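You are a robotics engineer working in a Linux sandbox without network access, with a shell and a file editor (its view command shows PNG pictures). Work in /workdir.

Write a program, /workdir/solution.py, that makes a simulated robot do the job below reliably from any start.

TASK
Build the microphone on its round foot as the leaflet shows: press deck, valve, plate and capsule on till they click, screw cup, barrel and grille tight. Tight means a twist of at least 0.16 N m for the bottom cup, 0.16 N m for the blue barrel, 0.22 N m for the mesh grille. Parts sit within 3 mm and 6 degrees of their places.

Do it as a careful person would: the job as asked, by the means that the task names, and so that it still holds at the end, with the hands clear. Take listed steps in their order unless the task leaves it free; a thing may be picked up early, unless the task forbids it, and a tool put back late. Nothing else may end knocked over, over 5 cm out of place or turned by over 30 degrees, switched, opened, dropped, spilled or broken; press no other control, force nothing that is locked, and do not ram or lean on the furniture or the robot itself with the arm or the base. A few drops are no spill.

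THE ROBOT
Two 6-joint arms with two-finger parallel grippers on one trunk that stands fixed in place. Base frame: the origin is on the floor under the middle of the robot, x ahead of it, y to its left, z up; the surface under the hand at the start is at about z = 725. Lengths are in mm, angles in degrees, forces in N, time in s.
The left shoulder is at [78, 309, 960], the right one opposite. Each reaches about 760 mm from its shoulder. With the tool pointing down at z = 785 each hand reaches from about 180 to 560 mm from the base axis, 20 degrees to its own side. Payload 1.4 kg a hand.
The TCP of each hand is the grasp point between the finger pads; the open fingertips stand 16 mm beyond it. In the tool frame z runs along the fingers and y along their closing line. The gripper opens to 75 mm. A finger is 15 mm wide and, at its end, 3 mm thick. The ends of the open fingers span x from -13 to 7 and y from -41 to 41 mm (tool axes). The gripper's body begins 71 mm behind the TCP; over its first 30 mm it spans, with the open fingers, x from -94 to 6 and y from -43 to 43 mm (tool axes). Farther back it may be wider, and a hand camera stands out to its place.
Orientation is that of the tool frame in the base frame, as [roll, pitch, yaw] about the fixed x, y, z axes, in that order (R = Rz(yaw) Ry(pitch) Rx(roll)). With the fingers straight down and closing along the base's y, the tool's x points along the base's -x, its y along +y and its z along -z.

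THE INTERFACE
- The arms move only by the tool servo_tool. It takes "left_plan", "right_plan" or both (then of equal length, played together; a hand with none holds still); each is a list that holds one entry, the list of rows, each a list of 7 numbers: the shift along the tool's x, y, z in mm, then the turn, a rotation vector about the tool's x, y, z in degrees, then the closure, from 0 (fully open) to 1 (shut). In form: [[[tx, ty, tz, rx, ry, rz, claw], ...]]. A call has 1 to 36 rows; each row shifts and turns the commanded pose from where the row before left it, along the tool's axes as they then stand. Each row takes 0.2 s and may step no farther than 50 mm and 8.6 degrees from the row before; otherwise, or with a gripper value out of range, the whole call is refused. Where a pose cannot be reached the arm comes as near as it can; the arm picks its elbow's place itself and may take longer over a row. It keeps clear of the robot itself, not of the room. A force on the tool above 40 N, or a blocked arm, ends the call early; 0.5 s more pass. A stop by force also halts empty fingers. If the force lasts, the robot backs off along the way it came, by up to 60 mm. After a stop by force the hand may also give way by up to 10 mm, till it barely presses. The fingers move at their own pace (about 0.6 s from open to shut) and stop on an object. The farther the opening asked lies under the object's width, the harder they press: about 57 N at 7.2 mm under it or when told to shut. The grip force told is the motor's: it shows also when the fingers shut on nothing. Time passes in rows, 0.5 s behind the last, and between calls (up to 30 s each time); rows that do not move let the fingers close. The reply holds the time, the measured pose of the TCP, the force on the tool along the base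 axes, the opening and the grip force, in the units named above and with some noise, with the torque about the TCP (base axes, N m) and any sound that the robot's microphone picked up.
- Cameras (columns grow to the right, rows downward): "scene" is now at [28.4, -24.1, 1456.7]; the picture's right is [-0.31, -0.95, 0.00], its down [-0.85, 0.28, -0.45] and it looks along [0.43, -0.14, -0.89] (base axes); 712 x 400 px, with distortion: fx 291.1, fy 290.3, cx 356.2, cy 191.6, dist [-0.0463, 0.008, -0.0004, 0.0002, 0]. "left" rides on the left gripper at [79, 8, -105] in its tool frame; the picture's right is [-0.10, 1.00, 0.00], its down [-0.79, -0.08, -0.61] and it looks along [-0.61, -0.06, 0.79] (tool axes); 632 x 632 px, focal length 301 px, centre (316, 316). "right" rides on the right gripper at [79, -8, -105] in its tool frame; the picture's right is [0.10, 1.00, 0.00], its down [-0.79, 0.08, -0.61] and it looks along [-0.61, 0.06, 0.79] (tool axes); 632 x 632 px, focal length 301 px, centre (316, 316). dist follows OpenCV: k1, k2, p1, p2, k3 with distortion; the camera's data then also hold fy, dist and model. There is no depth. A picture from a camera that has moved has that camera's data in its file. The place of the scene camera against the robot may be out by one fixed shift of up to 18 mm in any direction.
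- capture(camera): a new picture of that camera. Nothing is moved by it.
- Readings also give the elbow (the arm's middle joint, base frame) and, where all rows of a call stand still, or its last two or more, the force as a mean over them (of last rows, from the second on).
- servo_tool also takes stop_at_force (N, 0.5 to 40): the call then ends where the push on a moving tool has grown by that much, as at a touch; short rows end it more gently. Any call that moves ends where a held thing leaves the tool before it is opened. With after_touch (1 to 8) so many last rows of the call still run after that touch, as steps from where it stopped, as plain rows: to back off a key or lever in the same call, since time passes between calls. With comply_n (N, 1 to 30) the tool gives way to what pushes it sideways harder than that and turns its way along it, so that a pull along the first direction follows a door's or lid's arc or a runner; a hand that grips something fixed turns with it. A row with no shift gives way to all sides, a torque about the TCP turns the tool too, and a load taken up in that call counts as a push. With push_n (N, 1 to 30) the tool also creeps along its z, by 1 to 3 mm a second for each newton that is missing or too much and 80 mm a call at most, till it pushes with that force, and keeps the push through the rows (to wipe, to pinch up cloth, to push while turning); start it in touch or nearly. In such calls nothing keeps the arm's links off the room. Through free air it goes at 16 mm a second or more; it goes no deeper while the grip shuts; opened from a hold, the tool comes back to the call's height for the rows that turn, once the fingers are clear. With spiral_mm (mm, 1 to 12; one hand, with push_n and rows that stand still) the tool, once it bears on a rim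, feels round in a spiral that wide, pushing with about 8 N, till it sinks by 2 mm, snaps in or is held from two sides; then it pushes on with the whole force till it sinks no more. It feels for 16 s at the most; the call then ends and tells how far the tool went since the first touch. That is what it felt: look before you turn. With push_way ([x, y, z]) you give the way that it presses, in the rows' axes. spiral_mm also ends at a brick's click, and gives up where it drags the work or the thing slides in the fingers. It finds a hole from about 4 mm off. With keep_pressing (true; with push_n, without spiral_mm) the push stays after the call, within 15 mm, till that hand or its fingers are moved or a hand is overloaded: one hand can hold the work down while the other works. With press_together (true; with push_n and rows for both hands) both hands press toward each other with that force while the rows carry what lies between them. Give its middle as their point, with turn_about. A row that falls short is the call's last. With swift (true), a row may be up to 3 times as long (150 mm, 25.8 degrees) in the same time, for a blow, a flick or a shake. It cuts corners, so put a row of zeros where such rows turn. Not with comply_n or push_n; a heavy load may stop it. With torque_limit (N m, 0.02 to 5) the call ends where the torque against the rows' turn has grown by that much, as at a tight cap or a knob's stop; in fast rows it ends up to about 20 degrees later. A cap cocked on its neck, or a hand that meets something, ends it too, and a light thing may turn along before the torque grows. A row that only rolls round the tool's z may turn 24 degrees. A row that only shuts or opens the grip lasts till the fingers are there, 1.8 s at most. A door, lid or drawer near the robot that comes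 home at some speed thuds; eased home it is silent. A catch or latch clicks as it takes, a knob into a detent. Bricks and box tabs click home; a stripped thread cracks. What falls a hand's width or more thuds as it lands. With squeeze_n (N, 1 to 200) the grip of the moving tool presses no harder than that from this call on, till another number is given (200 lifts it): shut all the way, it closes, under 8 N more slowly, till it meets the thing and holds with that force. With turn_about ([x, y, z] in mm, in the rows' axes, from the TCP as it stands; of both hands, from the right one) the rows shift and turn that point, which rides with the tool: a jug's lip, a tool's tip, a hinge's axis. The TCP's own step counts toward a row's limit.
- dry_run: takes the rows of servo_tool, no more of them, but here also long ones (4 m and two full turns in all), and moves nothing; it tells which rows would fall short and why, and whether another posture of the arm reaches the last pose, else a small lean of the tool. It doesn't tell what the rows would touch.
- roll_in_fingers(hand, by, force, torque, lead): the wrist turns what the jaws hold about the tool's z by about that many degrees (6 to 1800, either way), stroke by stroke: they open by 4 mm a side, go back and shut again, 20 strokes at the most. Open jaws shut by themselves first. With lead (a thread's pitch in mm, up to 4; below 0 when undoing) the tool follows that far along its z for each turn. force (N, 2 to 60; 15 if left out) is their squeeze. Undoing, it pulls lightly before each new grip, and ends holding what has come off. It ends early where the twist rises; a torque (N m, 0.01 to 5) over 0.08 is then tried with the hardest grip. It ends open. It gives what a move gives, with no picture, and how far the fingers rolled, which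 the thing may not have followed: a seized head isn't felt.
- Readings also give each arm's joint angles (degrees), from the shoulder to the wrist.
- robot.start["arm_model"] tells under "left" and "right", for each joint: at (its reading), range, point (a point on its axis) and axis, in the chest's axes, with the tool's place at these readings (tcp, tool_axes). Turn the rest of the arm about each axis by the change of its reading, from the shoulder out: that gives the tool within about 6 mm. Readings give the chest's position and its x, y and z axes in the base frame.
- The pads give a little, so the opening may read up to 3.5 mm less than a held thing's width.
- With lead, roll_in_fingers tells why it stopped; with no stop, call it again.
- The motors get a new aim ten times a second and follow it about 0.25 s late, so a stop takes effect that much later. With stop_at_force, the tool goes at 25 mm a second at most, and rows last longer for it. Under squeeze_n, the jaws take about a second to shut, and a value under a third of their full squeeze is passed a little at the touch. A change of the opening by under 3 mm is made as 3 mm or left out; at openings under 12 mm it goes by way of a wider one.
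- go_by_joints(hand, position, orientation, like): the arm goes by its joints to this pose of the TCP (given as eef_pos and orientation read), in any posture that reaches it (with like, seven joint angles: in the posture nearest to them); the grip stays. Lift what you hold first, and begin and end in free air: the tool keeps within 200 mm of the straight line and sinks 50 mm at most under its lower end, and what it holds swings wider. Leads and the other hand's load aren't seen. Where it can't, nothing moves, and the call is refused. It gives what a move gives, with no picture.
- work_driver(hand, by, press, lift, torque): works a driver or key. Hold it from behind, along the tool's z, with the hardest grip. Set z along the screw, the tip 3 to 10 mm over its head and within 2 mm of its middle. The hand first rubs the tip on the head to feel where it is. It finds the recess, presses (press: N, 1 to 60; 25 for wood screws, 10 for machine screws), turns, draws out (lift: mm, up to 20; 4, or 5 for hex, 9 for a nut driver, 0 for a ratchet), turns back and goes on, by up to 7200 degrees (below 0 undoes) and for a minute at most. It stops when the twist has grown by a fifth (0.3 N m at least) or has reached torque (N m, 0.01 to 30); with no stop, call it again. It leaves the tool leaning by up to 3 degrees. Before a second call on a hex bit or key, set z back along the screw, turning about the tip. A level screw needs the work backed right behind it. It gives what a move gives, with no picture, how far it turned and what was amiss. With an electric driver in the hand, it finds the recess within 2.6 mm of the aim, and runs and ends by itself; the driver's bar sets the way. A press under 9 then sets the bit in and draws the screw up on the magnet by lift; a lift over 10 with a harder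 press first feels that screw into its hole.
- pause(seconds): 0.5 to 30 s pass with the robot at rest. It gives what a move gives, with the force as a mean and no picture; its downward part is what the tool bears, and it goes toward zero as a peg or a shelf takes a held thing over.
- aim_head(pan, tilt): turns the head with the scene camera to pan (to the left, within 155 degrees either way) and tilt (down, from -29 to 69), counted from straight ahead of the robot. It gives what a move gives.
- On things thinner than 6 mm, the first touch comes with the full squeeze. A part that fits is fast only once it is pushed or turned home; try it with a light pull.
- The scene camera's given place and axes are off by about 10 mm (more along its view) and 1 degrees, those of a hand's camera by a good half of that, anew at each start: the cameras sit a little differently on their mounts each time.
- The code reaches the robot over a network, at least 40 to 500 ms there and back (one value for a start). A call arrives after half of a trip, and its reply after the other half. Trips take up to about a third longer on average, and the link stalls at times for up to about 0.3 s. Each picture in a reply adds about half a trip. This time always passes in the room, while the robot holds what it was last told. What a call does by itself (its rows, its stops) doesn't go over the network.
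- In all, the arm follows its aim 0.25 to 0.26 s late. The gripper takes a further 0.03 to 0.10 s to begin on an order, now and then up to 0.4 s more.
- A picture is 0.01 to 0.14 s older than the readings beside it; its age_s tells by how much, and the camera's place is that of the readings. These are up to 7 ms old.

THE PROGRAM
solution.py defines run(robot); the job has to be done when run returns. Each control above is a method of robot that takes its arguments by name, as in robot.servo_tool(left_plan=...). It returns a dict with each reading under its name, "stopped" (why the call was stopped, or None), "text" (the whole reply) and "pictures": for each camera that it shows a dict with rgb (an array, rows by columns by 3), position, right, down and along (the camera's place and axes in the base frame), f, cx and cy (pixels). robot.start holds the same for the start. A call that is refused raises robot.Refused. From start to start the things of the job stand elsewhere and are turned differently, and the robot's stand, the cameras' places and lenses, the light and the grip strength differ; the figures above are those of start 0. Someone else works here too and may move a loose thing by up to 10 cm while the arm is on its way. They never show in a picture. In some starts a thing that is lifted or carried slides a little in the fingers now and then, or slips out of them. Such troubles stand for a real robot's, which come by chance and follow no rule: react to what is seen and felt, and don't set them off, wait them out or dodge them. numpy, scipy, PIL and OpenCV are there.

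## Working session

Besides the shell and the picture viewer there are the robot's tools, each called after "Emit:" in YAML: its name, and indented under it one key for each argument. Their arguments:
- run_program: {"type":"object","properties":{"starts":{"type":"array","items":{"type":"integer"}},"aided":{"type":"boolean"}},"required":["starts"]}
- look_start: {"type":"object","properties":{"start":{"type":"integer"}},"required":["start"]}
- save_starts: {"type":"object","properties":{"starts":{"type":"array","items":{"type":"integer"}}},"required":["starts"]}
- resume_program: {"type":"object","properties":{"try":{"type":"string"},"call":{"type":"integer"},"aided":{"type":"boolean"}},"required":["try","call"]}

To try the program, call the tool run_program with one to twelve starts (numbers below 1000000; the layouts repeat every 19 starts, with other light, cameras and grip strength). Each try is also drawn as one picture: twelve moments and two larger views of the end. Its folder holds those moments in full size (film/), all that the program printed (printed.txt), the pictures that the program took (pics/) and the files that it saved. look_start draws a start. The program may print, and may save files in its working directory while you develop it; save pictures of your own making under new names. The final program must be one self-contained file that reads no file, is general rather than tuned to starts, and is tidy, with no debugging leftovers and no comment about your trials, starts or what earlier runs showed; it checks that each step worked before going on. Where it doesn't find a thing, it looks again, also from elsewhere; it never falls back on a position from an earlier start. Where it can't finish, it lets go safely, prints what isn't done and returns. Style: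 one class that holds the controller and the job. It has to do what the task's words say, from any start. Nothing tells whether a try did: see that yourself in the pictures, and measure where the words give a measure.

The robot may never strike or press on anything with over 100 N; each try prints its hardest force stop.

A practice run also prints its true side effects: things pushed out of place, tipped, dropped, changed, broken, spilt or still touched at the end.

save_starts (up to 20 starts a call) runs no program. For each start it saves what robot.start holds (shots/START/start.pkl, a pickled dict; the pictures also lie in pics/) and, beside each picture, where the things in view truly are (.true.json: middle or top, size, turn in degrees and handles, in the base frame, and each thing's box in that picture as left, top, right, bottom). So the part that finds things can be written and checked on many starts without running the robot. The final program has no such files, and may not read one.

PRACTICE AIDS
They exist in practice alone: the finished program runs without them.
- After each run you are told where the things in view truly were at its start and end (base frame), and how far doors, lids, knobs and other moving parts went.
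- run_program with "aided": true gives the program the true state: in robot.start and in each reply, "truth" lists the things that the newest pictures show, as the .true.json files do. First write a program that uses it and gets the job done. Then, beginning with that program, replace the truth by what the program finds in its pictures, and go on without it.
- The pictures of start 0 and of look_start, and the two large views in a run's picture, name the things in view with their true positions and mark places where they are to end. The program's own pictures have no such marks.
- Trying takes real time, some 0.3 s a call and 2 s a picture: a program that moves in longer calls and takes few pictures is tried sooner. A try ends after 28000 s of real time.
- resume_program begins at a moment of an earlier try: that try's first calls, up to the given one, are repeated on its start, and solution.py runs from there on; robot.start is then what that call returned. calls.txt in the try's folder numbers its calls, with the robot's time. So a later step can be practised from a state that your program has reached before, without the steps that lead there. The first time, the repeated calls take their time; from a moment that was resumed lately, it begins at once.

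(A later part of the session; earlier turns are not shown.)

```bash
cd /workdir; wc -l src/*.py dev/*; cat src/a_geo.py src/b_solid.py src/c_parts.py
```

```text
   211 src/a_geo.py
   111 src/b_solid.py
   125 src/c_parts.py
   144 src/d_vision.py
    95 src/e_search.py
   245 src/m_est.py
   118 src/m_find.py
   204 src/n_move.py
   120 src/o_plan.py
   339 src/p_hand.py
   147 src/r_job.py
     4 src/z_run.py
    66 dev/ba.py
    37 dev/base0.py
    77 dev/base1.py
    11 dev/build.py
     6 dev/ed.py
    86 dev/exp1.py
    46 dev/fake.py
    94 dev/lib.py
    82 dev/off.py
   116 dev/p_head.py
    36 dev/shapes.py
     3 dev/show.sh
   158 dev/tail.py
   117 dev/vis.py
    13 dev/viz.py
  2811 total
"""Builds the valve microphone on its round foot, as the leaflet shows.

The hand cameras find the parts by fitting edge models of them. The same fits feed a Kalman filter
that learns how far the arms and cameras truly are from their readings. Grasps and paths are
searched against the same models. Lengths are in mm, angles in degrees, forces in N.
"""
from contextlib import suppress
from functools import lru_cache
from types import SimpleNamespace as Record

import cv2
import numpy as np
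from scipy.spatial import ConvexHull
from scipy.spatial.transform import Rotation

HANDS = ("left", "right")
OTHER = {"left": "right", "right": "left"}
UP = np.array([0.0, 0.0, 1.0])
DOWN = np.diag([-1.0, 1.0, -1.0])
RAD = np.pi / 180
TABLE_Z = 725.0


# ---------------------------------------------------------------- geometry

def length(v):
    return np.linalg.norm(v, axis=-1)


def unit(v):
    return v / (length(v)[..., None] + 1e-12)


def skew(v):
    return np.array([[0, -v[2], v[1]], [v[2], 0, -v[0]], [-v[1], v[0], 0]])


def turn(axis, degrees):
    K = skew(np.eye(3)["xyz".index(axis)] if isinstance(axis, str) else unit(axis))
    angle = np.asarray(degrees, float)[..., None, None] * RAD
    return np.eye(3) + np.sin(angle) * K + (1 - np.cos(angle)) * (K @ K)


def frame(R=np.eye(3), p=(0, 0, 0)):
    T = np.zeros(np.broadcast_shapes(np.shape(R)[:-2], np.shape(p)[:-1]) + (4, 4))
    T[..., :3, :3], T[..., :3, 3], T[..., 3, 3] = R, p, 1
    return T


def rise(height):
    return frame(p=np.multiply.outer(height, UP))


def spin(degrees):
    return frame(turn("z", degrees))


def inv(T):
    back = np.swapaxes(T[..., :3, :3], -1, -2)
    return frame(back, -(back @ T[..., :3, 3:])[..., 0])


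def apply(T, points):
    if np.ndim(points) == 1:
        return T[..., :3, :3] @ points + T[..., :3, 3]
    return points @ np.swapaxes(T[..., :3, :3], -1, -2) + T[..., None, :3, 3]


def nudge(x):
    """The pose change given by a shift and a rotation vector."""
    return frame(cv2.Rodrigues(np.array(x[3:6], float))[0], x[:3])


def gap(T0, T1):
    """The shift and rotation vector, in base axes, that lead from T0 to T1."""
    return np.r_[T1[:3, 3] - T0[:3, 3], Rotation.from_matrix(T1[:3, :3] @ T0[:3, :3].T).as_rotvec()]


def blend(T0, T1, share):
    d = np.multiply.outer(share, gap(T0, T1))
    return frame(Rotation.from_rotvec(d[..., 3:]).as_matrix() @ T0[:3, :3], T0[:3, 3] + d[..., :3])


def adjoint(T):
    """Takes a small motion given in the frame T to the outer frame."""
    R = T[:3, :3]
    return np.block([[R, skew(T[:3, 3]) @ R], [np.zeros((3, 3)), R]])


def lean(a, b=UP):
    return np.degrees(np.arccos(np.clip((unit(a) * unit(b)).sum(-1), -1, 1)))


def swing(a, b):
    """The smallest rotation that takes direction a to direction b."""
    return turn(np.cross(a, b) + [1e-9, 0, 0], lean(a, b))


def heading(v):
    return np.degrees(np.arctan2(v[..., 1], v[..., 0]))


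def spread(shift, angle):
    """A pose covariance from the standard deviations of its shifts and angles."""
    return np.diag(np.r_[np.broadcast_to(shift, 3), np.broadcast_to(angle, 3) * RAD] ** 2)


# ---------------------------------------------------------------- the arms

SHOULDERS = {"left": np.array([60.0, 300, 960]), "right": np.array([60.0, -300, 960])}
LINKS = np.array([(0, 0, 0), (20, 0, 0), (0, 0, 264), (245, 0, 60), (74, 0, 0), (0, 0, 0)], float)
AXES = "zyyyzx"
FLANGE = frame(turn("y", 90), (166.3, 0, -44))
LIMITS = np.array([(-140, -88, -60, -88, -88, -118), (140, 118, 85, 88, 88, 118)], float)
BACKLASH = np.array([0.17, 0.06, 0.02, 0.04, 0.07, 0.05])
FRICTION = np.array([0.36, 0.88, 0.78, 0.5, 0.52, 0.5]) + BACKLASH
SAG = np.array([0, 0.04, 0.06, 0.35, 0.35, 0])
JERKINESS = np.array([0.9, 1.2, 1.8, 0, 0, 0])
STIFFNESS = np.array([80, 80, 80, 10, 10, 10]) * 1000 * RAD
DRIFT = spread(0.5, 0.12)
MOUNTS = {"left": nudge(np.r_[79, 8, -105, np.radians([-28.43, -31.37, 91.83])]),
          "right": nudge(np.r_[79, -8, -105, np.radians([-30.58, -27.78, 81.13])])}


def link_frames(hand, q):
    """The frames of the six links and of the tool."""
    frames = [frame(p=SHOULDERS[hand])]
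    for i, axis in enumerate(AXES):
        frames.append(frames[-1] @ frame(turn(axis, q[..., i]), LINKS[i]))
    return frames[1:] + [frames[-1] @ FLANGE]


def forward(hand, q):
    return link_frames(hand, q)[-1]


def inverse(hand, T, reach=1):
    """The joint angles for a tool pose; NaN where it is out of reach."""
    W = T @ inv(FLANGE)
    wrist = W[..., :3, 3] - SHOULDERS[hand]
    R = turn("z", -heading(wrist)) @ W[..., :3, :3]
    pitch = np.arctan2(-R[..., 2, 0], R[..., 0, 0])
    out = length(wrist[..., :2]) - LINKS[1, 0] - LINKS[4, 0] * np.cos(pitch)
    up = wrist[..., 2] + LINKS[4, 0] * np.sin(pitch)
    upper, fore = length(LINKS[2:4])
    bend = (out ** 2 + up ** 2 - upper ** 2 - fore ** 2) / (2 * upper * fore)
    bend = np.arccos(np.where(np.abs(bend) < reach, np.clip(bend, -1, 1), np.nan))
    shoulder = np.arctan2(out, up) - np.arctan2(fore * np.sin(bend), upper + fore * np.cos(bend))
    elbow = bend - np.arctan2(LINKS[3, 0], LINKS[3, 2])
    return np.degrees(np.stack([heading(wrist) * RAD, shoulder, elbow, pitch - shoulder - elbow,
                                np.arcsin(np.clip(R[..., 1, 0], -1, 1)),
                                np.arctan2(-R[..., 1, 2], R[..., 1, 1])], -1))


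def twists(hand, q):
    """The tool's motion about the base origin for one radian of each joint, joint by joint."""
    frames = link_frames(hand, q)
    axes = np.stack([T[..., :3, "xyz".index(a)] for T, a in zip(frames, AXES)], -2)
    points = np.stack([T[..., :3, 3] for T in frames[:6]], -2)
    return np.concatenate([np.cross(points, axes), axes], -1)


def joint_torques(hand, q, point, force):
    """The torques, in N mm, with which the joints exert a force at a point given in tool axes."""
    moment = np.cross(apply(forward(hand, q), np.asarray(point, float)), force)
    wrench = np.concatenate(np.broadcast_arrays(force, moment), -1)
    return (twists(hand, q) @ wrench[..., None])[..., 0]


def sag_levers(hand, q):
    """The lever of the hand's own weight about each joint, in units of 100 mm."""
    return joint_torques(hand, q, (-35, 0, -90), -UP) / 100


def joint_room(q):
    """How many degrees the joints are from their nearest limit."""
    return np.nan_to_num(np.minimum(q - LIMITS[0], LIMITS[1] - q).min(-1), nan=-90)


def tool_pose(hand, point, yaw=0, tilt=0):
    """A tool pose that is yawed from the line to the shoulder, then tilted forward from straight down."""
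    away = heading(np.asarray(point, float) - SHOULDERS[hand])
    return frame(turn("z", away + yaw) @ turn("y", -np.asarray(tilt)) @ DOWN, point)


def fill(corners, step):
    """Postures along straight joint moves between the corners."""
    pieces = [np.linspace(a, b, int(np.abs(b - a).max() / step) + 2)[1:] for a, b in zip(corners, corners[1:])]
    return np.vstack([corners[0], *pieces])


def paced(hand, path, step):
    """One posture of a path for each row: about a step apart, with a soft start and stop."""
    moves = length(np.diff(forward(hand, path)[:, :3, 3], axis=0))
    turns = np.diff(path, axis=0) @ [[1, 0, 0], [0, 1, 0], [0, 1, 0], [0, 1, 0], [0, 0, 1], [-1, 0, 0]]
    effort = np.maximum(np.maximum(moves / step, length(turns) / 7.5), np.abs(np.diff(path, axis=0)).max(1) / 9)
    gone = np.cumsum(np.r_[0, effort + 1e-6])
    speeds = np.r_[0.5, np.ones(int(gone[-1])), 0.5, 0.2]
    return np.c_[[np.interp(np.cumsum(speeds) / speeds.sum() * gone[-1], gone, joint) for joint in path.T]].T


REST = {hand: inverse(hand, tool_pose(hand, (300, SHOULDERS[hand][1] * 1.25, 960), tilt=5)) for hand in HANDS}
ARMS_APART = 35
WORK_ROOM = 105
HEADROOM = 15
STROKE = 150
PITCH = 1.5
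FOOT_WEIGHT = 13
PECKS = [(0, 0, 0)] * 3 + [(1.5, 0, 0), (-1.5, 0, 0), (0, 1.5, 0), (0, -1.5, 0)]
SURVEY = [(280, 320), (480, 280), (550, 200), (420, 140), (310, 190), (260, 240)]


# ---------------------------------------------------------------- solid models

CELL = 0.25


def lathe(profile, pose=np.eye(4), clear=False, shows=True):
    """A turned body. Its profile lists radius, height and how well a crease there shows."""
    corners = np.array([(*v, 1)[:3] for v in profile], float)
    steps = np.roll(corners[:, :2], -1, 0) - corners[:, :2]
    normals = unit(steps[:, ::-1] * [1, -1])
    rings, sides = [], []
    for k, corner in enumerate(corners):
        if corner[0] > 0:
            n = int(np.clip(corner[0] * 4, 12, 140))
            angles = (np.arange(n) + 0.37 * k) * 2 * np.pi / n
            rings.append(np.c_[angles, np.tile([*corner, *normals[k - 1], *normals[k]], (n, 1))])
        if normals[k, 0] > 0.05:
            n = max(1, int(length(steps[k]) / 1.6))
            along = np.outer((np.arange(n) + 0.5) / n, steps[k])
            sides.append(np.c_[corner[:2] + along, np.tile(normals[k], (n, 1))])
    radius, low, high = corners[:, 0].max(), corners[:, 1].min(), corners[:, 1].max()
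    inside = np.zeros((int((high - low + 16) / CELL), int((radius + 8) / CELL)), np.uint8)
    polygon = np.round((corners[:, :2] - [0, low - 8]) / CELL * 16 - 8).astype(np.int32)
    cv2.fillPoly(inside, [polygon], 1, shift=4)
    field = (cv2.distanceTransform(1 - inside, cv2.DIST_L2, 5) - cv2.distanceTransform(inside, cv2.DIST_L2, 5))
    return Record(planes=None, pose=pose, back=inv(pose), rings=np.vstack(rings), sides=np.vstack(sides),
                  field=(field + inside) * CELL, low=low - 8, clear=clear, shows=shows,
                  middle=apply(pose, UP * (low + high) / 2), radius=np.hypot(radius, (high - low) / 2))


def convex(corners, crease=1.0, shows=True, step=1.6):
    """The convex body spanned by the corners. One that doesn't show only hides what lies behind it."""
    corners = np.array(corners, float)
    hull = ConvexHull(corners)
    edges = []
    for i, j in ((i, j) for i, near in enumerate(hull.neighbors) for j in near if i < j):
        a, b = corners[np.intersect1d(hull.simplices[i], hull.simplices[j])]
        angle, n = lean(hull.equations[i, :3], hull.equations[j, :3]), max(1, int(length(b - a) / step))
        if angle > 0.5:
            points = a + np.outer((np.arange(n) + 0.5) / n, b - a)
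            edges.append(np.c_[points, np.tile([*unit(b - a), i, j, crease * (angle > 30)], (n, 1))])
    middle = (corners.min(0) + corners.max(0)) / 2
    return Record(planes=hull.equations, edges=np.vstack(edges), clear=False, shows=shows,
                  middle=middle, radius=length(corners - middle).max())


def box(xs, ys, zs, **options):
    return convex([(x, y, z) for x in xs for y in ys for z in zs], **options)


def body_distance(body, points):
    """The distance of points from a body, below zero inside it."""
    if body.planes is not None:
        return (points @ body.planes[:, :3].T + body.planes[:, 3]).max(-1)
    local = points @ body.back[:3, :3].T + body.back[:3, 3]
    row, column = (local[..., 2] - body.low) / CELL, np.hypot(local[..., 0], local[..., 1]) / CELL
    i, j = np.clip(row, 0, len(body.field) - 1), np.minimum(column, body.field.shape[1] - 1)
    return body.field[i.astype(int), j.astype(int)] + np.hypot(row - i, column - j) * CELL


def body_edges(body, eye):
    """The points, directions and weights of the creases and contours that a body turns to the eye."""
    if body.planes is not None:
        facing = body.planes[:, :3] @ eye + body.planes[:, 3] > 0
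        first, second = facing[body.edges[:, 6:8].astype(int)].T
        return body.edges[:, :3], body.edges[:, 3:6], np.where(first != second, 1, first * body.edges[:, 8])
    x, y, height = apply(body.back, eye)
    angle, r, z, crease, r0, z0, r1, z1 = body.rings.T
    c, s = np.cos(angle), np.sin(angle)
    out = x * c + y * s - r
    first, second = r0 * out + z0 * (height - z) > 0, r1 * out + z1 * (height - z) > 0
    edges = [np.c_[r * c, r * s, z, -s, c, 0 * s, np.where(first != second, 1, first * crease)]]
    r, z, nr, nz = body.sides.T
    grazing = (nr * r + nz * (z - height)) / (nr * np.hypot(x, y) + 1e-9)
    for side in (-1, 1):
        angle = np.arctan2(y, x) + side * np.arccos(np.clip(grazing, -1, 1))
        c, s = np.cos(angle), np.sin(angle)
        edges.append(np.c_[r * c, r * s, z, -nz * c, -nz * s, nr, np.abs(grazing) < 1])
    edges = np.vstack(edges)
    return apply(body.pose, edges[:, :3]), edges[:, 3:6] @ body.pose[:3, :3].T, edges[:, 6]


def hidden(shape, points, eye, margin=-0.15):
    """Which points the bodies of a shape, flat ones grown by a margin, hide from the eye."""
    rays, result = unit(eye - points), np.zeros(len(points), bool)
    for body in shape:
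        nearest = ((body.middle - points) * rays).sum(1)
        chord = body.radius ** 2 - ((points + nearest[:, None] * rays - body.middle) ** 2).sum(1)
        k = np.flatnonzero((chord > 0) & (nearest > -body.radius) & ~result)
        if body.clear or not len(k):
            continue
        if body.planes is not None:
            slope = rays[k] @ body.planes[:, :3].T + 1e-9
            meet = -(points[k] @ body.planes[:, :3].T + body.planes[:, 3] - margin) / slope
            leave = np.minimum(np.where(slope > 0, meet, np.inf).min(1), length(eye - points[k]))
            result[k] = np.where(slope < 0, meet, 0).max(1).clip(0) < leave
        else:
            enter, leave = (nearest[k] - np.sqrt(chord[k])).clip(0), nearest[k] + np.sqrt(chord[k])
            ahead = enter[:, None] + np.outer(leave - enter, np.linspace(0.06, 1, 40) ** 1.6)
            result[k] = body_distance(body, points[k, None] + ahead[..., None] * rays[k, None]).min(1) < -0.2
    return result


def outline(shape, eye):
    """The edges of a shape that can be seen from the eye."""
    points, directions, weights = map(np.concatenate, zip(*(body_edges(b, eye) for b in shape if b.shows)))
    k = np.flatnonzero(weights > 0)
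    k = k[~hidden(shape, points[k], eye)]
    return points[k], directions[k], weights[k]


# ---------------------------------------------------------------- the things of the job

ROUND = ("foot", "cup", "transformer", "valve", "barrel", "plate", "ring", "grille", "windscreen", "stand")

SHAPES = {
    "board": [box((-150, 150), (-340, 340), (11.9, 12), crease=0, step=6),
              box((-150, 150), (-340, 340), (0, 11.9), shows=False, step=60)],
    "foot": [lathe([(0, 0), (60, 0), (62, 2, 0), (62, 7, .5), (52.3, 14.3, .3), (8, 19.7, .2), (8, 34.8, .2),
                    (12.6, 34.8), (12.6, 40.4), (4.6, 40.4, .3), (4.6, 47.5, .3), (3.5, 49), (0, 49)])],
    "cup": [lathe([(0, 0), (16, 0), (23.5, 5.3), (23.5, 18), (19.8, 18, .5), (19.8, 27, .3), (19.3, 28),
                   (15.4, 28), (14.7, 27, .3), (14.7, 18), (0, 18)])],
    "transformer": [lathe([(0, 0), (13.2, 0), (13.9, .8, 0), (13.9, 12.1), (13.9, 18.3), (13.9, 21, .3),
                           (13, 22, .5), (0, 22)])],
    "deck": [lathe([(0, 0), (18.4, 0, 0), (19.4, 1.3), (19.4, 15.5), (0, 15.5)]),
             lathe([(5.3, 15.5, 0), (9.2, 15.5), (9.2, 22, .6), (5.5, 22)], frame(p=(0, -6.3, 0))),
             *(convex([(s * x, 10 + t * y, z) for x in (8.2, 14.2)
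                       for y, z in ((1.1, 15.5), (3.4, 15.5), (3.4, 29.3), (2.9, 29.3), (1.1, 26.1))], crease=.3)
               for s in (-1, 1) for t in (-1, 1))],
    "valve": [lathe([(0, 5), (8.9, 5, .5), (8.9, 34, 0), (6.2, 37.4, 0), (1.4, 39.3, 0), (1.1, 42, 0), (0, 42)],
                    clear=True),
              lathe([(0, 10), (7.2, 10), (7.2, 11), (5.9, 11, .3), (5.9, 27.5, .3), (7.2, 27.5), (7.2, 28.4), (0, 28.4)]),
              lathe([(0, 32.5), (7.2, 32.5), (7.2, 35, 0), (5, 36.6, 0), (0, 37.3)]),
              lathe([(0, 0), (5, 0), (5, 10), (0, 10)], clear=True, shows=False)],
    "card": [box((-12.1, 12.1), (-.9, .9), (0, 60), crease=.6), box((-5, 5), (-4.1, 4.1), (17, 26.5), crease=.5)],
    "barrel": [lathe([(21.5, 0), (23.5, 0), (23.5, 3.1), (23.5, 5.2), (23.5, 84), (23.5, 86), (23.5, 90.5),
                      (20.5, 90.5), (19.7, 108), (16.7, 108), (16.7, 100), (21.5, 88)])],
    "plate": [lathe([(0, 0), (15.1, 0), (15.1, 5.6), (19.4, 5.6), (19.4, 14.5), (2.7, 14.5), (2.7, 21.5, .5),
                     (2, 23, .5), (0, 23)])],
    "capsule": [lathe([(3.4, 0), (8.8, 0), (8.8, 10.6), (3.4, 10.6)]),
                lathe([(0, -5), (14.9, -5), (14.9, 5), (0, 5)], frame(turn("x", 90), (0, 0, 25)))],
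    "ring": [lathe([(22, 0), (24.4, 0), (24.9, .6, 0), (24.9, 8.4, .3), (24.4, 9, .5), (22, 9, .5),
                    (21.3, 8.4, .3), (21.3, .6, 0)])],
    "grille": [lathe([(21.6, 0), (23.5, 0), (23.5, 12.4), (23.2, 52.4), (23.5, 56), (20.9, 59.9, 0),
                      (13.9, 64.2, 0), (6, 65.7, 0), (0, 66), (0, 12.7), (21.6, 12.7)])],
    "windscreen": [lathe([(23, 0), (30, 0), (30, 47, 0), (27.8, 53.8), (0, 53.8), (0, 45), (23, 45)])],
    "rack": [box((-16, 16), (s * 1.1, s * 9.1), (0, 12)) for s in (-1, 1)],
    "stand": [lathe([(5.3, 0), (14, 0), (14, 8), (5.3, 8)])],
}


def part(width, grips, slant, on=None, seat=(0, 0, 0), entry=0, over=0, joint="drop", squeeze=200, thread=0, twist=0.3):
    """How a part is handled.

    grips: height on its axis and tool z of the pinch, best first. slant: the most that the tool may stand
    off its axis. seat: its place in the frame of the part that it goes on. entry, over: how far above the
    seat it first meets the work, and is clear of it. thread: how far it goes down by screwing."""
    return Record(**locals())


PARTS = {
    "foot": part(25.2, [(37.6, 3)], 50),
    "cup": part(47, [(12, 8), (13, 10.5)], 0, "foot", (0, 0, 40.4), 8.6, 9, "screw", thread=4.6),
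    "transformer": part(27.8, [(17, 11), (19, 11), (12, 8)], 40, "cup", (0, 0, 18), 10, 10),
    "deck": part(38.8, [(10.5, 10.5), (11.5, 11.5)], 25, "cup", (0, 0, 28), 12, 12, "click"),
    "valve": part(17.8, [(27, 7), (25, 10), (25, 11.7)], 70, "deck", (0, -6.3, 17), 5, 13, "click", 40),
    "card": part(1.6, [(54, 8)], 20, "deck", (0, 10, 15.5), 13.8, 44),
    "barrel": part(47, [(76, 2), (66, 2), (54, 2)], 0, "cup", (0, 0, 18), 25.3, 86, "screw", thread=4.6),
    "plate": part(38.8, [(12.5, 12.5), (11.5, 11.5)], 15, "barrel", (0, 0, 102.4), 5.6, 6, "click"),
    "capsule": part(29.8, [(25, 7), (25, 11.5), (25, 13.5)], 90, "plate", (0, 0, 14.5), 8.5, 9, "click"),
    "ring": part(49.8, [(5.5, 12), (7, 12.5), (8, 13)], 25, "barrel", (0, 0, 90.5), 26.4, 67),
    "grille": part(47, [(30, 3), (40, 3)], 0, "barrel", (0, 0, 99.5), 17.4, 58, "screw", thread=4.6, twist=0.35),
    "windscreen": part(60, [(24, 3), (34, 3)], 20, "grille", (0, 0, 21), 36, 45, "push", 15),
}

# Sections of a finger: tool z, far and near tool x, thickness.
FINGER = [(16, -5.95, 5.95, 2.76), (-11.1, -26.2, 6.2, 7.5), (-45, -47.3, 7.1, 21.1)]


@lru_cache(maxsize=64)
def gripper(width):
    """The fingers at an opening, and what else of the hand can hide things."""
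    bodies = [convex([(x, side * (width / 2 + y), z) for z, far, near, thick in FINGER[k:k + 2]
                      for x, y in ((far, 0), (near, 0), (near, thick), (far, thick / 3))], crease=0)
              for side in (-1, 1) for k in (0, 1)]
    for body in bodies:
        body.edges = body.edges[(np.abs(body.edges[:, 5]) > 0.1) | (body.edges[:, 2] > 15)]
    roots = [box((-80, 10), (s * width / 2, s * (width / 2 + 26)), (-72, -44), shows=False) for s in (-1, 1)]
    return bodies + roots + [box((-94, 10), (-48, 48), (-200, -54), shows=False)]


# Balls that cover a finger (x, y from its pad, z, radius) and the rest of the hand, camera included.
FINGER_BALLS = np.array([(x, r, z, r) for z, far, r in ((14.6, -5.5, 1.4), (9, -9, 2), (2, -14, 2.6), (-8, -20, 3.6),
                                                        (-22, -29, 6), (-38, -42, 9), (-56, -78, 12))
                         for x in np.linspace(far, 6.5 - r, 3 + (z < -50))])
HAND_BALLS = np.array([*((x, y, -86, 18) for x in (-78, -44, -10) for y in (-28, 0, 28)),
                       *((x, 0, -64, 9) for x in (-72, -48, -24, -2)),
                       (-44, 0, -120, 35), (-44, 0, -166, 42), (84, 0, -111, 21), (50, 0, -128, 9), (15, 0, -143, 9)])
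ARM_BALLS = [(1, (0, 0, 130), 45), (2, (0, 0, 0), 55), (2, (80, 0, 55), 42), (2, (160, 0, 60), 40),
             (3, (0, 0, 0), 42), (3, (70, 0, 60), 42)]

# What stands around the board: the robot's own platform and mast, the leaflet, and the clutter on both sides.
SURROUNDINGS = [box((-200, 178), (-420, 420), (600, 895)), box((-60, 50), (-45, 45), (895, 1500)),
                box((745, 900), (-400, 400), (600, 1050)), box((330, 760), (350, 700), (600, 800)),
                box((330, 760), (-700, -392), (600, 756))]


def body_points(body):
    """Points spread over a body's surface."""
    if body.planes is not None:
        return body.edges[:, :3]
    angle, r, z = body.rings[:, :3].T
    sides = apply(spin(np.arange(0, 360, 45)), np.insert(body.sides[::3, :2], 1, 0, 1))
    return apply(body.pose, np.vstack([np.c_[r * np.cos(angle), r * np.sin(angle), z], *sides]))


@lru_cache(maxsize=None)
def model_of(name):
    """A thing's shape, points on its surface and on its hull, and a ball that holds it."""
    points = np.vstack([body_points(body) for body in SHAPES[name]])
    middle = (points.min(0) + points.max(0)) / 2
    ways = unit(np.random.default_rng(0).normal(size=(150, 3)))
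    skin = points[np.unique(np.round(points / 6), axis=0, return_index=True)[1]]
    return Record(shape=SHAPES[name], middle=middle, radius=length(points - middle).max(), height=points[:, 2].max(),
                  skin=skin, hull=np.r_[points[np.unique((points @ ways.T).argmax(0))], skin[::len(skin) // 60 + 1]])


def shape_distance(shape, points, limit):
    """The distances of points from a shape, as far as they are under the limit."""
    result = np.full(points.shape[:-1], float(limit))
    for body in shape:
        near = ((points - body.middle) ** 2).sum(-1) < (body.radius + limit) ** 2
        result[near] = np.minimum(result[near], body_distance(body, points[near]))
    return result
```

```bash
cd /workdir; cat src/d_vision.py src/e_search.py
```

```text
# ---------------------------------------------------------------- matching models to pictures

def make_view(rgb, focal, centre):
    smooth = cv2.GaussianBlur(rgb.astype(np.float32), (0, 0), 0.7)
    gx, gy = cv2.Scharr(smooth, -1, 1, 0) / 32, cv2.Scharr(smooth, -1, 0, 1) / 32
    grain = np.percentile(length(gx[::5, ::5]), 30)
    return Record(rgb=rgb, focal=focal, centre=centre, gx=gx, gy=gy, floor=max(3, 4 * grain) ** 2,
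                  maps=None, soft={}, hues=None, found={})


def blueness(rgb):
    red, _, blue = np.moveaxis(rgb.astype(np.float32), -1, 0)
    return (blue - red) / (blue + red + 30)


def project(view, points):
    return view.centre + view.focal * points[..., :2] / np.maximum(points[..., 2:], 1)


def in_picture(view, points):
    return (points[..., 2] > 30) & (np.abs(project(view, points) - view.centre) < view.centre - 5).all(-1)


def edge_normals(points, directions):
    along = unit(directions[..., :2] * points[..., 2:] - points[..., :2] * directions[..., 2:])
    return along[..., ::-1] * [-1, 1]


def edge_maps(view):
    """For each of eight directions, how much more edge there is at a pixel than around it."""
    if view.maps is None:
        xx, xy, yy = ((a * b).sum(2) for a, b in ((view.gx, view.gx), (view.gx, view.gy), (view.gy, view.gy)))
        maps = []
        for angle in np.arange(8) * np.pi / 8:
            c, s = np.float32(np.cos(angle)), np.float32(np.sin(angle))
            across = c * c * xx + 2 * c * s * xy + s * s * yy
            strength = across / (across + np.float32(1.5 * view.floor) + 6 * (xx + yy - across))
            maps.append(cv2.GaussianBlur(strength, (0, 0), 1.2) - cv2.blur(strength, (17, 17)))
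        view.maps = np.array(maps)
    return view.maps


def edge_ways(normals):
    return np.round(heading(normals) / 22.5).astype(int) % 8


def map_scores(view, pixels, normals):
    u, v = np.moveaxis(np.clip(pixels + 0.5, 0, 2 * view.centre).astype(int), -1, 0)
    return edge_maps(view)[edge_ways(normals), v, u]


def edge_marks(view, pixels, normals, reach):
    """The offsets and strengths of the clearest picture edges along each normal."""
    offsets = np.arange(-reach, reach + 0.1, 0.5)
    at = (pixels[:, None] + offsets[:, None] * normals[:, None]).astype(np.float32)
    gx, gy = (cv2.remap(g, at, None, cv2.INTER_CUBIC) for g in (view.gx, view.gy))
    nx, ny = normals[:, None, :1], normals[:, None, 1:]
    across, along = length(gx * nx + gy * ny).astype(np.float32), length(gy * nx - gx * ny)[:, 1:-1]
    before, peak, after = across[:, :-2], across[:, 1:-1], across[:, 2:]
    strength = peak ** 2 / (peak ** 2 + view.floor + 4 * along ** 2) * ((peak >= before) & (peak > after))
    strength *= np.sqrt(peak / (cv2.dilate(across, np.ones((1, 13), np.uint8))[:, 1:-1] + 1e-6))
    offsets = offsets[1:-1] + (0.25 * (before - after) / np.minimum(before - 2 * peak + after, -1e-6)).clip(-1, 1)
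    best = np.argsort(-strength, 1)[:, :4]
    return np.take_along_axis(offsets, best, 1), np.take_along_axis(strength, best, 1)


def visible_edges(view, shape, pose, blockers):
    """The outline of a shape at a pose in the camera's frame, less what the blockers hide."""
    points, directions, weights = outline(shape, inv(pose)[:3, 3])
    k = np.flatnonzero(in_picture(view, apply(pose, points)))
    for other, other_pose in blockers:
        back = inv(other_pose)
        k = k[~hidden(other, apply(back @ pose, points[k]), back[:3, 3], 0.7)]
    return points[k], directions[k], weights[k]


def pixel_slopes(view, pose, points, normals):
    """How far the points' pixels move along the normals for a small motion of their shape."""
    seen = apply(pose, points)
    slopes = view.focal / seen[:, 2:] * np.c_[normals, -(normals * seen[:, :2]).sum(1) / seen[:, 2]] @ pose[:3, :3]
    return np.c_[slopes, np.cross(points, slopes)]


def coarse_shift(view, pose, prior, points, directions, weights):
    """The likeliest motion of a shape that shifts and scales its whole outline onto the picture's edges."""
    k, middle = slice(None, None, len(points) // 120 + 1), points.mean(0)
    seen, centre = apply(pose, points[k]), apply(pose, middle)
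    normals, pixels = edge_normals(seen, directions[k] @ pose[:3, :3].T), project(view, seen)
    spokes = pixels - project(view, centre)
    extent = length(spokes).mean()
    nearer = -pose[2, :3] * extent / centre[2]
    slopes = np.vstack([pixel_slopes(view, pose, np.tile(middle, (2, 1)), np.eye(2)), np.r_[nearer, np.cross(middle, nearer)]])
    doubt = slopes @ prior @ slopes.T + np.diag([1, 1, 0.1])
    u, v, w = np.minimum(3.5 * np.sqrt(doubt.diagonal()), (45, 45, 12)).astype(int)
    shifts = np.mgrid[-u:u + 1, -v:v + 1, -(w // 2) * 2:w + 1:2].reshape(3, -1).T
    oddness = (shifts @ np.linalg.inv(doubt) * shifts).sum(1)
    shifts, oddness = shifts[oddness < 16], oddness[oddness < 16]
    scores = map_scores(view, pixels + shifts[:, None, :2] + shifts[:, None, 2:] * spokes / extent, normals)
    best = (scores @ weights[k] / weights[k].sum() - 0.004 * oddness).argmax()
    return prior @ slopes.T @ np.linalg.solve(doubt, shifts[best])


def match(view, shape, pose, prior, blockers=(), blurs=(2.5, 1.5, 1.0, 0.8)):
    """Fits a shape near a pose in the camera's frame; None if too little of it is in view."""
    points, directions, weights = visible_edges(view, shape, pose, blockers)
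    if weights.sum() < 15:
        return None
    x, firmness = coarse_shift(view, pose, prior, points, directions, weights), np.linalg.inv(prior)
    for stage, blur in enumerate(blurs):
        moved = pose @ nudge(x)
        if stage % 2 == 0:
            points, directions, weights = visible_edges(view, shape, moved, blockers)
            if weights.sum() < 15:
                return None
        seen = apply(moved, points)
        normals = edge_normals(seen, directions @ moved[:3, :3].T)
        offsets, strengths = edge_marks(view, project(view, seen), normals, int(2.5 * blur + 2))
        slopes, start = pixel_slopes(view, moved, points, normals), x
        trust = weights * np.minimum(1, 80 / seen[:, 2]) / (0.5 * blur) ** 2
        for _ in range(4):
            misses = offsets - (slopes @ (x - start))[:, None]
            pulls = strengths * np.exp(-0.5 * (misses / blur) ** 2)
            share = trust / (pulls.sum(1) + 0.12)
            information = slopes.T * (share * pulls.sum(1)) @ slopes
            x = x + np.linalg.solve(information + firmness, slopes.T @ (share * (pulls * misses).sum(1)) - firmness @ x)
    return Record(x=x, information=information, score=pulls.max(1) @ weights / weights.sum(),
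                  size=weights.sum(), surprise=x @ firmness @ x)


def model_doubt(pose, points):
    """The covariance that flaws of the model and the lens leave in a fit of these points."""
    middle, eye = points.mean(0), inv(pose)[:3, 3]
    distance, extent = length(eye - middle), np.sqrt(points.var(0).sum())
    flaw = 0.1 + distance / 2000
    to_shape = adjoint(frame(swing(UP, eye - middle), middle))
    return to_shape @ spread(flaw * np.array([1, 1, distance / extent]), 1.5 * flaw / extent / RAD) @ to_shape.T


def level_spread(pose, middle, shift, angle):
    """A covariance given along the base axes about a point of a thing, in the thing's own frame."""
    to_shape = adjoint(frame(pose[:3, :3].T, middle))
    return to_shape @ spread(shift, angle) @ to_shape.T



# ---------------------------------------------------------------- searching pictures for things

# Colours against the board's blue: means and deviations of log red/green, log blue/green and log brightness.
COLOURS = {"board": ((0.02, -0.02, -0.1), (0.04, 0.04, 0.4)), "table": ((0.42, -0.47, 0.1), (0.045, 0.08, 0.45)),
           "black": ((0.29, -0.19, -0.95), (0.04, 0.05, 0.35)), "grey": ((0.3, -0.26, -0.1), (0.04, 0.06, 0.45)),
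           "blue": ((0.11, -0.09, -0.45), (0.05, 0.04, 0.25)), "yellow": ((0.54, -1.3, 0.15), (0.07, 0.17, 0.3)),
           "red": ((1.1, -0.1, -1.0), (0.35, 0.1, 0.45)), "green": ((-0.3, -0.52, -0.55), (0.18, 0.12, 0.35)),
           "copper": ((0.68, -0.68, -0.4), (0.08, 0.11, 0.4)), "gold": ((0.5, -0.98, -0.2), (0.07, 0.2, 0.5)),
           "brown": ((0.55, -0.38, -1.1), (0.08, 0.06, 0.4)), "glass": ((0.22, -0.16, -0.65), (0.07, 0.06, 0.35))}

# The things in the order of the search: their colours, and how far from upright they rest, unless they fall and if so.
LOOKS = {"foot": (["black"], [0], []), "ring": (["red"], [0], []), "windscreen": (["yellow"], [0], [90, 180]),
         "card": (["green"], [0], [84, 96]), "transformer": (["copper"], [0], [90, 180]),
         "capsule": (["gold"], [98], [0]), "barrel": (["blue"], [0, 90, 90, 90], [180]),
         "plate": (["black"], [0], [155]), "rack": (["grey"], [0], []), "cup": (["grey"], [0], [90, 180]),
         "deck": (["grey", "brown"], [0], [90, 160]), "grille": ([], [0, 90, 90, 90], [180]),
         "valve": (["glass"], [0, 90, 90], []), "stand": (["grey"], [0], [])}


def colour_odds(view, colours):
    """How likely each pixel is to show one of the colours and not the board or the table."""
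    def density(colour):
        mean, deviation = np.float32(COLOURS[colour])
        return np.exp(-0.5 * (((view.hues - mean) / deviation) ** 2).sum(-1)) / np.sqrt(deviation.prod())
    own = sum(map(density, colours))
    return own / (own + density("board") + density("table") + 2)


def mesh_odds(view):
    """How likely each pixel is to show wire mesh, which has corners all over."""
    corners = cv2.cornerMinEigenVal(np.log(view.rgb.mean(2, dtype=np.float32) + 30), 5)
    corners = cv2.morphologyEx(corners, cv2.MORPH_OPEN, np.ones((11, 11), np.uint8))
    return corners ** 2 / (corners ** 2 + 0.006 ** 2)


def pin_evidence(view, pose):
    """Above zero if the valve's pins, fine lines along its axis, show at the end where the pose has them."""
    along, across = np.mgrid[-3:41.3:0.25, -9:9.1:0.25, 0:1][:2]
    points = along * UP + across * unit(np.cross(UP, inv(pose)[:3, 3]))
    strip = np.log(cv2.remap(view.rgb, project(view, apply(pose, points)).astype(np.float32), None, cv2.INTER_CUBIC).mean(2) + 20)

    def lines(fine, coarse):
        detail = cv2.GaussianBlur(strip, (0, 0), fine[0], sigmaY=fine[1]) - cv2.GaussianBlur(strip, (0, 0), coarse[0], sigmaY=coarse[1])
        return np.log(np.abs(detail)[:, 16:-16].mean(1) + 0.005)
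    profile = lines((1, 2), (3, 2)) - 0.7 * lines((2, 1), (2, 3))
    return (profile - profile[::-1])[13:48].mean()


@lru_cache(maxsize=None)
def templates(name):
    """A thing's outline, its directions and points within it, for every 10 degrees of slope and 15 of heading."""
    thing, table = model_of(name), np.zeros((19, 24, 3, 48, 3), np.float32)
    shares = (np.arange(48) + 0.5) / 48
    screen = np.random.default_rng(0).uniform(-1, 1, (600, 3)) * [thing.radius, thing.radius, 0]
    for i, j in np.ndindex(table.shape[:2]):
        if j and name in ROUND:
            table[i, j] = table[i, 0] @ turn("z", 15 * j).T
            continue
        R = turn("z", 15 * j) @ turn("y", 10 * i + 0.5)
        eye, inside = thing.middle + 280 * R[:, 2], thing.middle + screen @ R.T
        points, directions, weights = outline(thing.shape, eye)
        k = np.searchsorted(np.cumsum(weights), shares * weights.sum())
        inside = np.r_[inside[hidden(thing.shape, inside + 0.3 * (inside - eye), eye)], [thing.middle]]
        table[i, j] = points[k], directions[k], np.resize(inside, (48, 3))
    return table


def soft_edges(view, blur):
    """The view's edge maps, blurred for a search."""
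    if blur not in view.soft:
        view.soft[blur] = np.array([cv2.GaussianBlur(m, (0, 0), blur) for m in edge_maps(view)], np.float16)
    return view.soft[blur]


def pixel_indices(view, points):
    """The rows and columns of the pixels that show points given in the camera's frame."""
    return tuple(np.moveaxis(np.clip(project(view, points) + 0.5, 0, 2 * view.centre).astype(int), -1, 0)[::-1])


def template_scores(view, name, poses, blur):
    """Sums of the edge strength and the colour that a thing meets at many poses, each with its weight."""
    totals = np.zeros((4, len(poses)))
    centres = apply(poses, model_of(name).middle)
    k = np.flatnonzero(in_picture(view, centres) & (length(centres) < 500))
    poses, eyes = poses[k].astype(np.float32), -(centres[k, None] @ poses[k, :3, :3])[:, 0]
    rows = templates(name)[np.round(lean(eyes) / 10).astype(int), np.round(heading(eyes) / 15).astype(int) % 24]
    points = apply(poses, rows[:, 0])
    normals = edge_normals(points, rows[:, 1] @ np.swapaxes(poses[:, :3, :3], 1, 2))
    edge, face = pixel_indices(view, points), pixel_indices(view, apply(poses, rows[:, 2, ::2]))
    strengths = soft_edges(view, blur)[(edge_ways(normals), *edge)] * view.open[edge] * np.hypot(1, blur / 1.6)
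    sums = strengths, view.open[edge], view.odds[face] * view.open[face], view.open[face]
    totals[:, k] = [values.mean(1) * np.minimum(1, (280 / length(eyes)) ** 3) for values in sums]
    return totals
```

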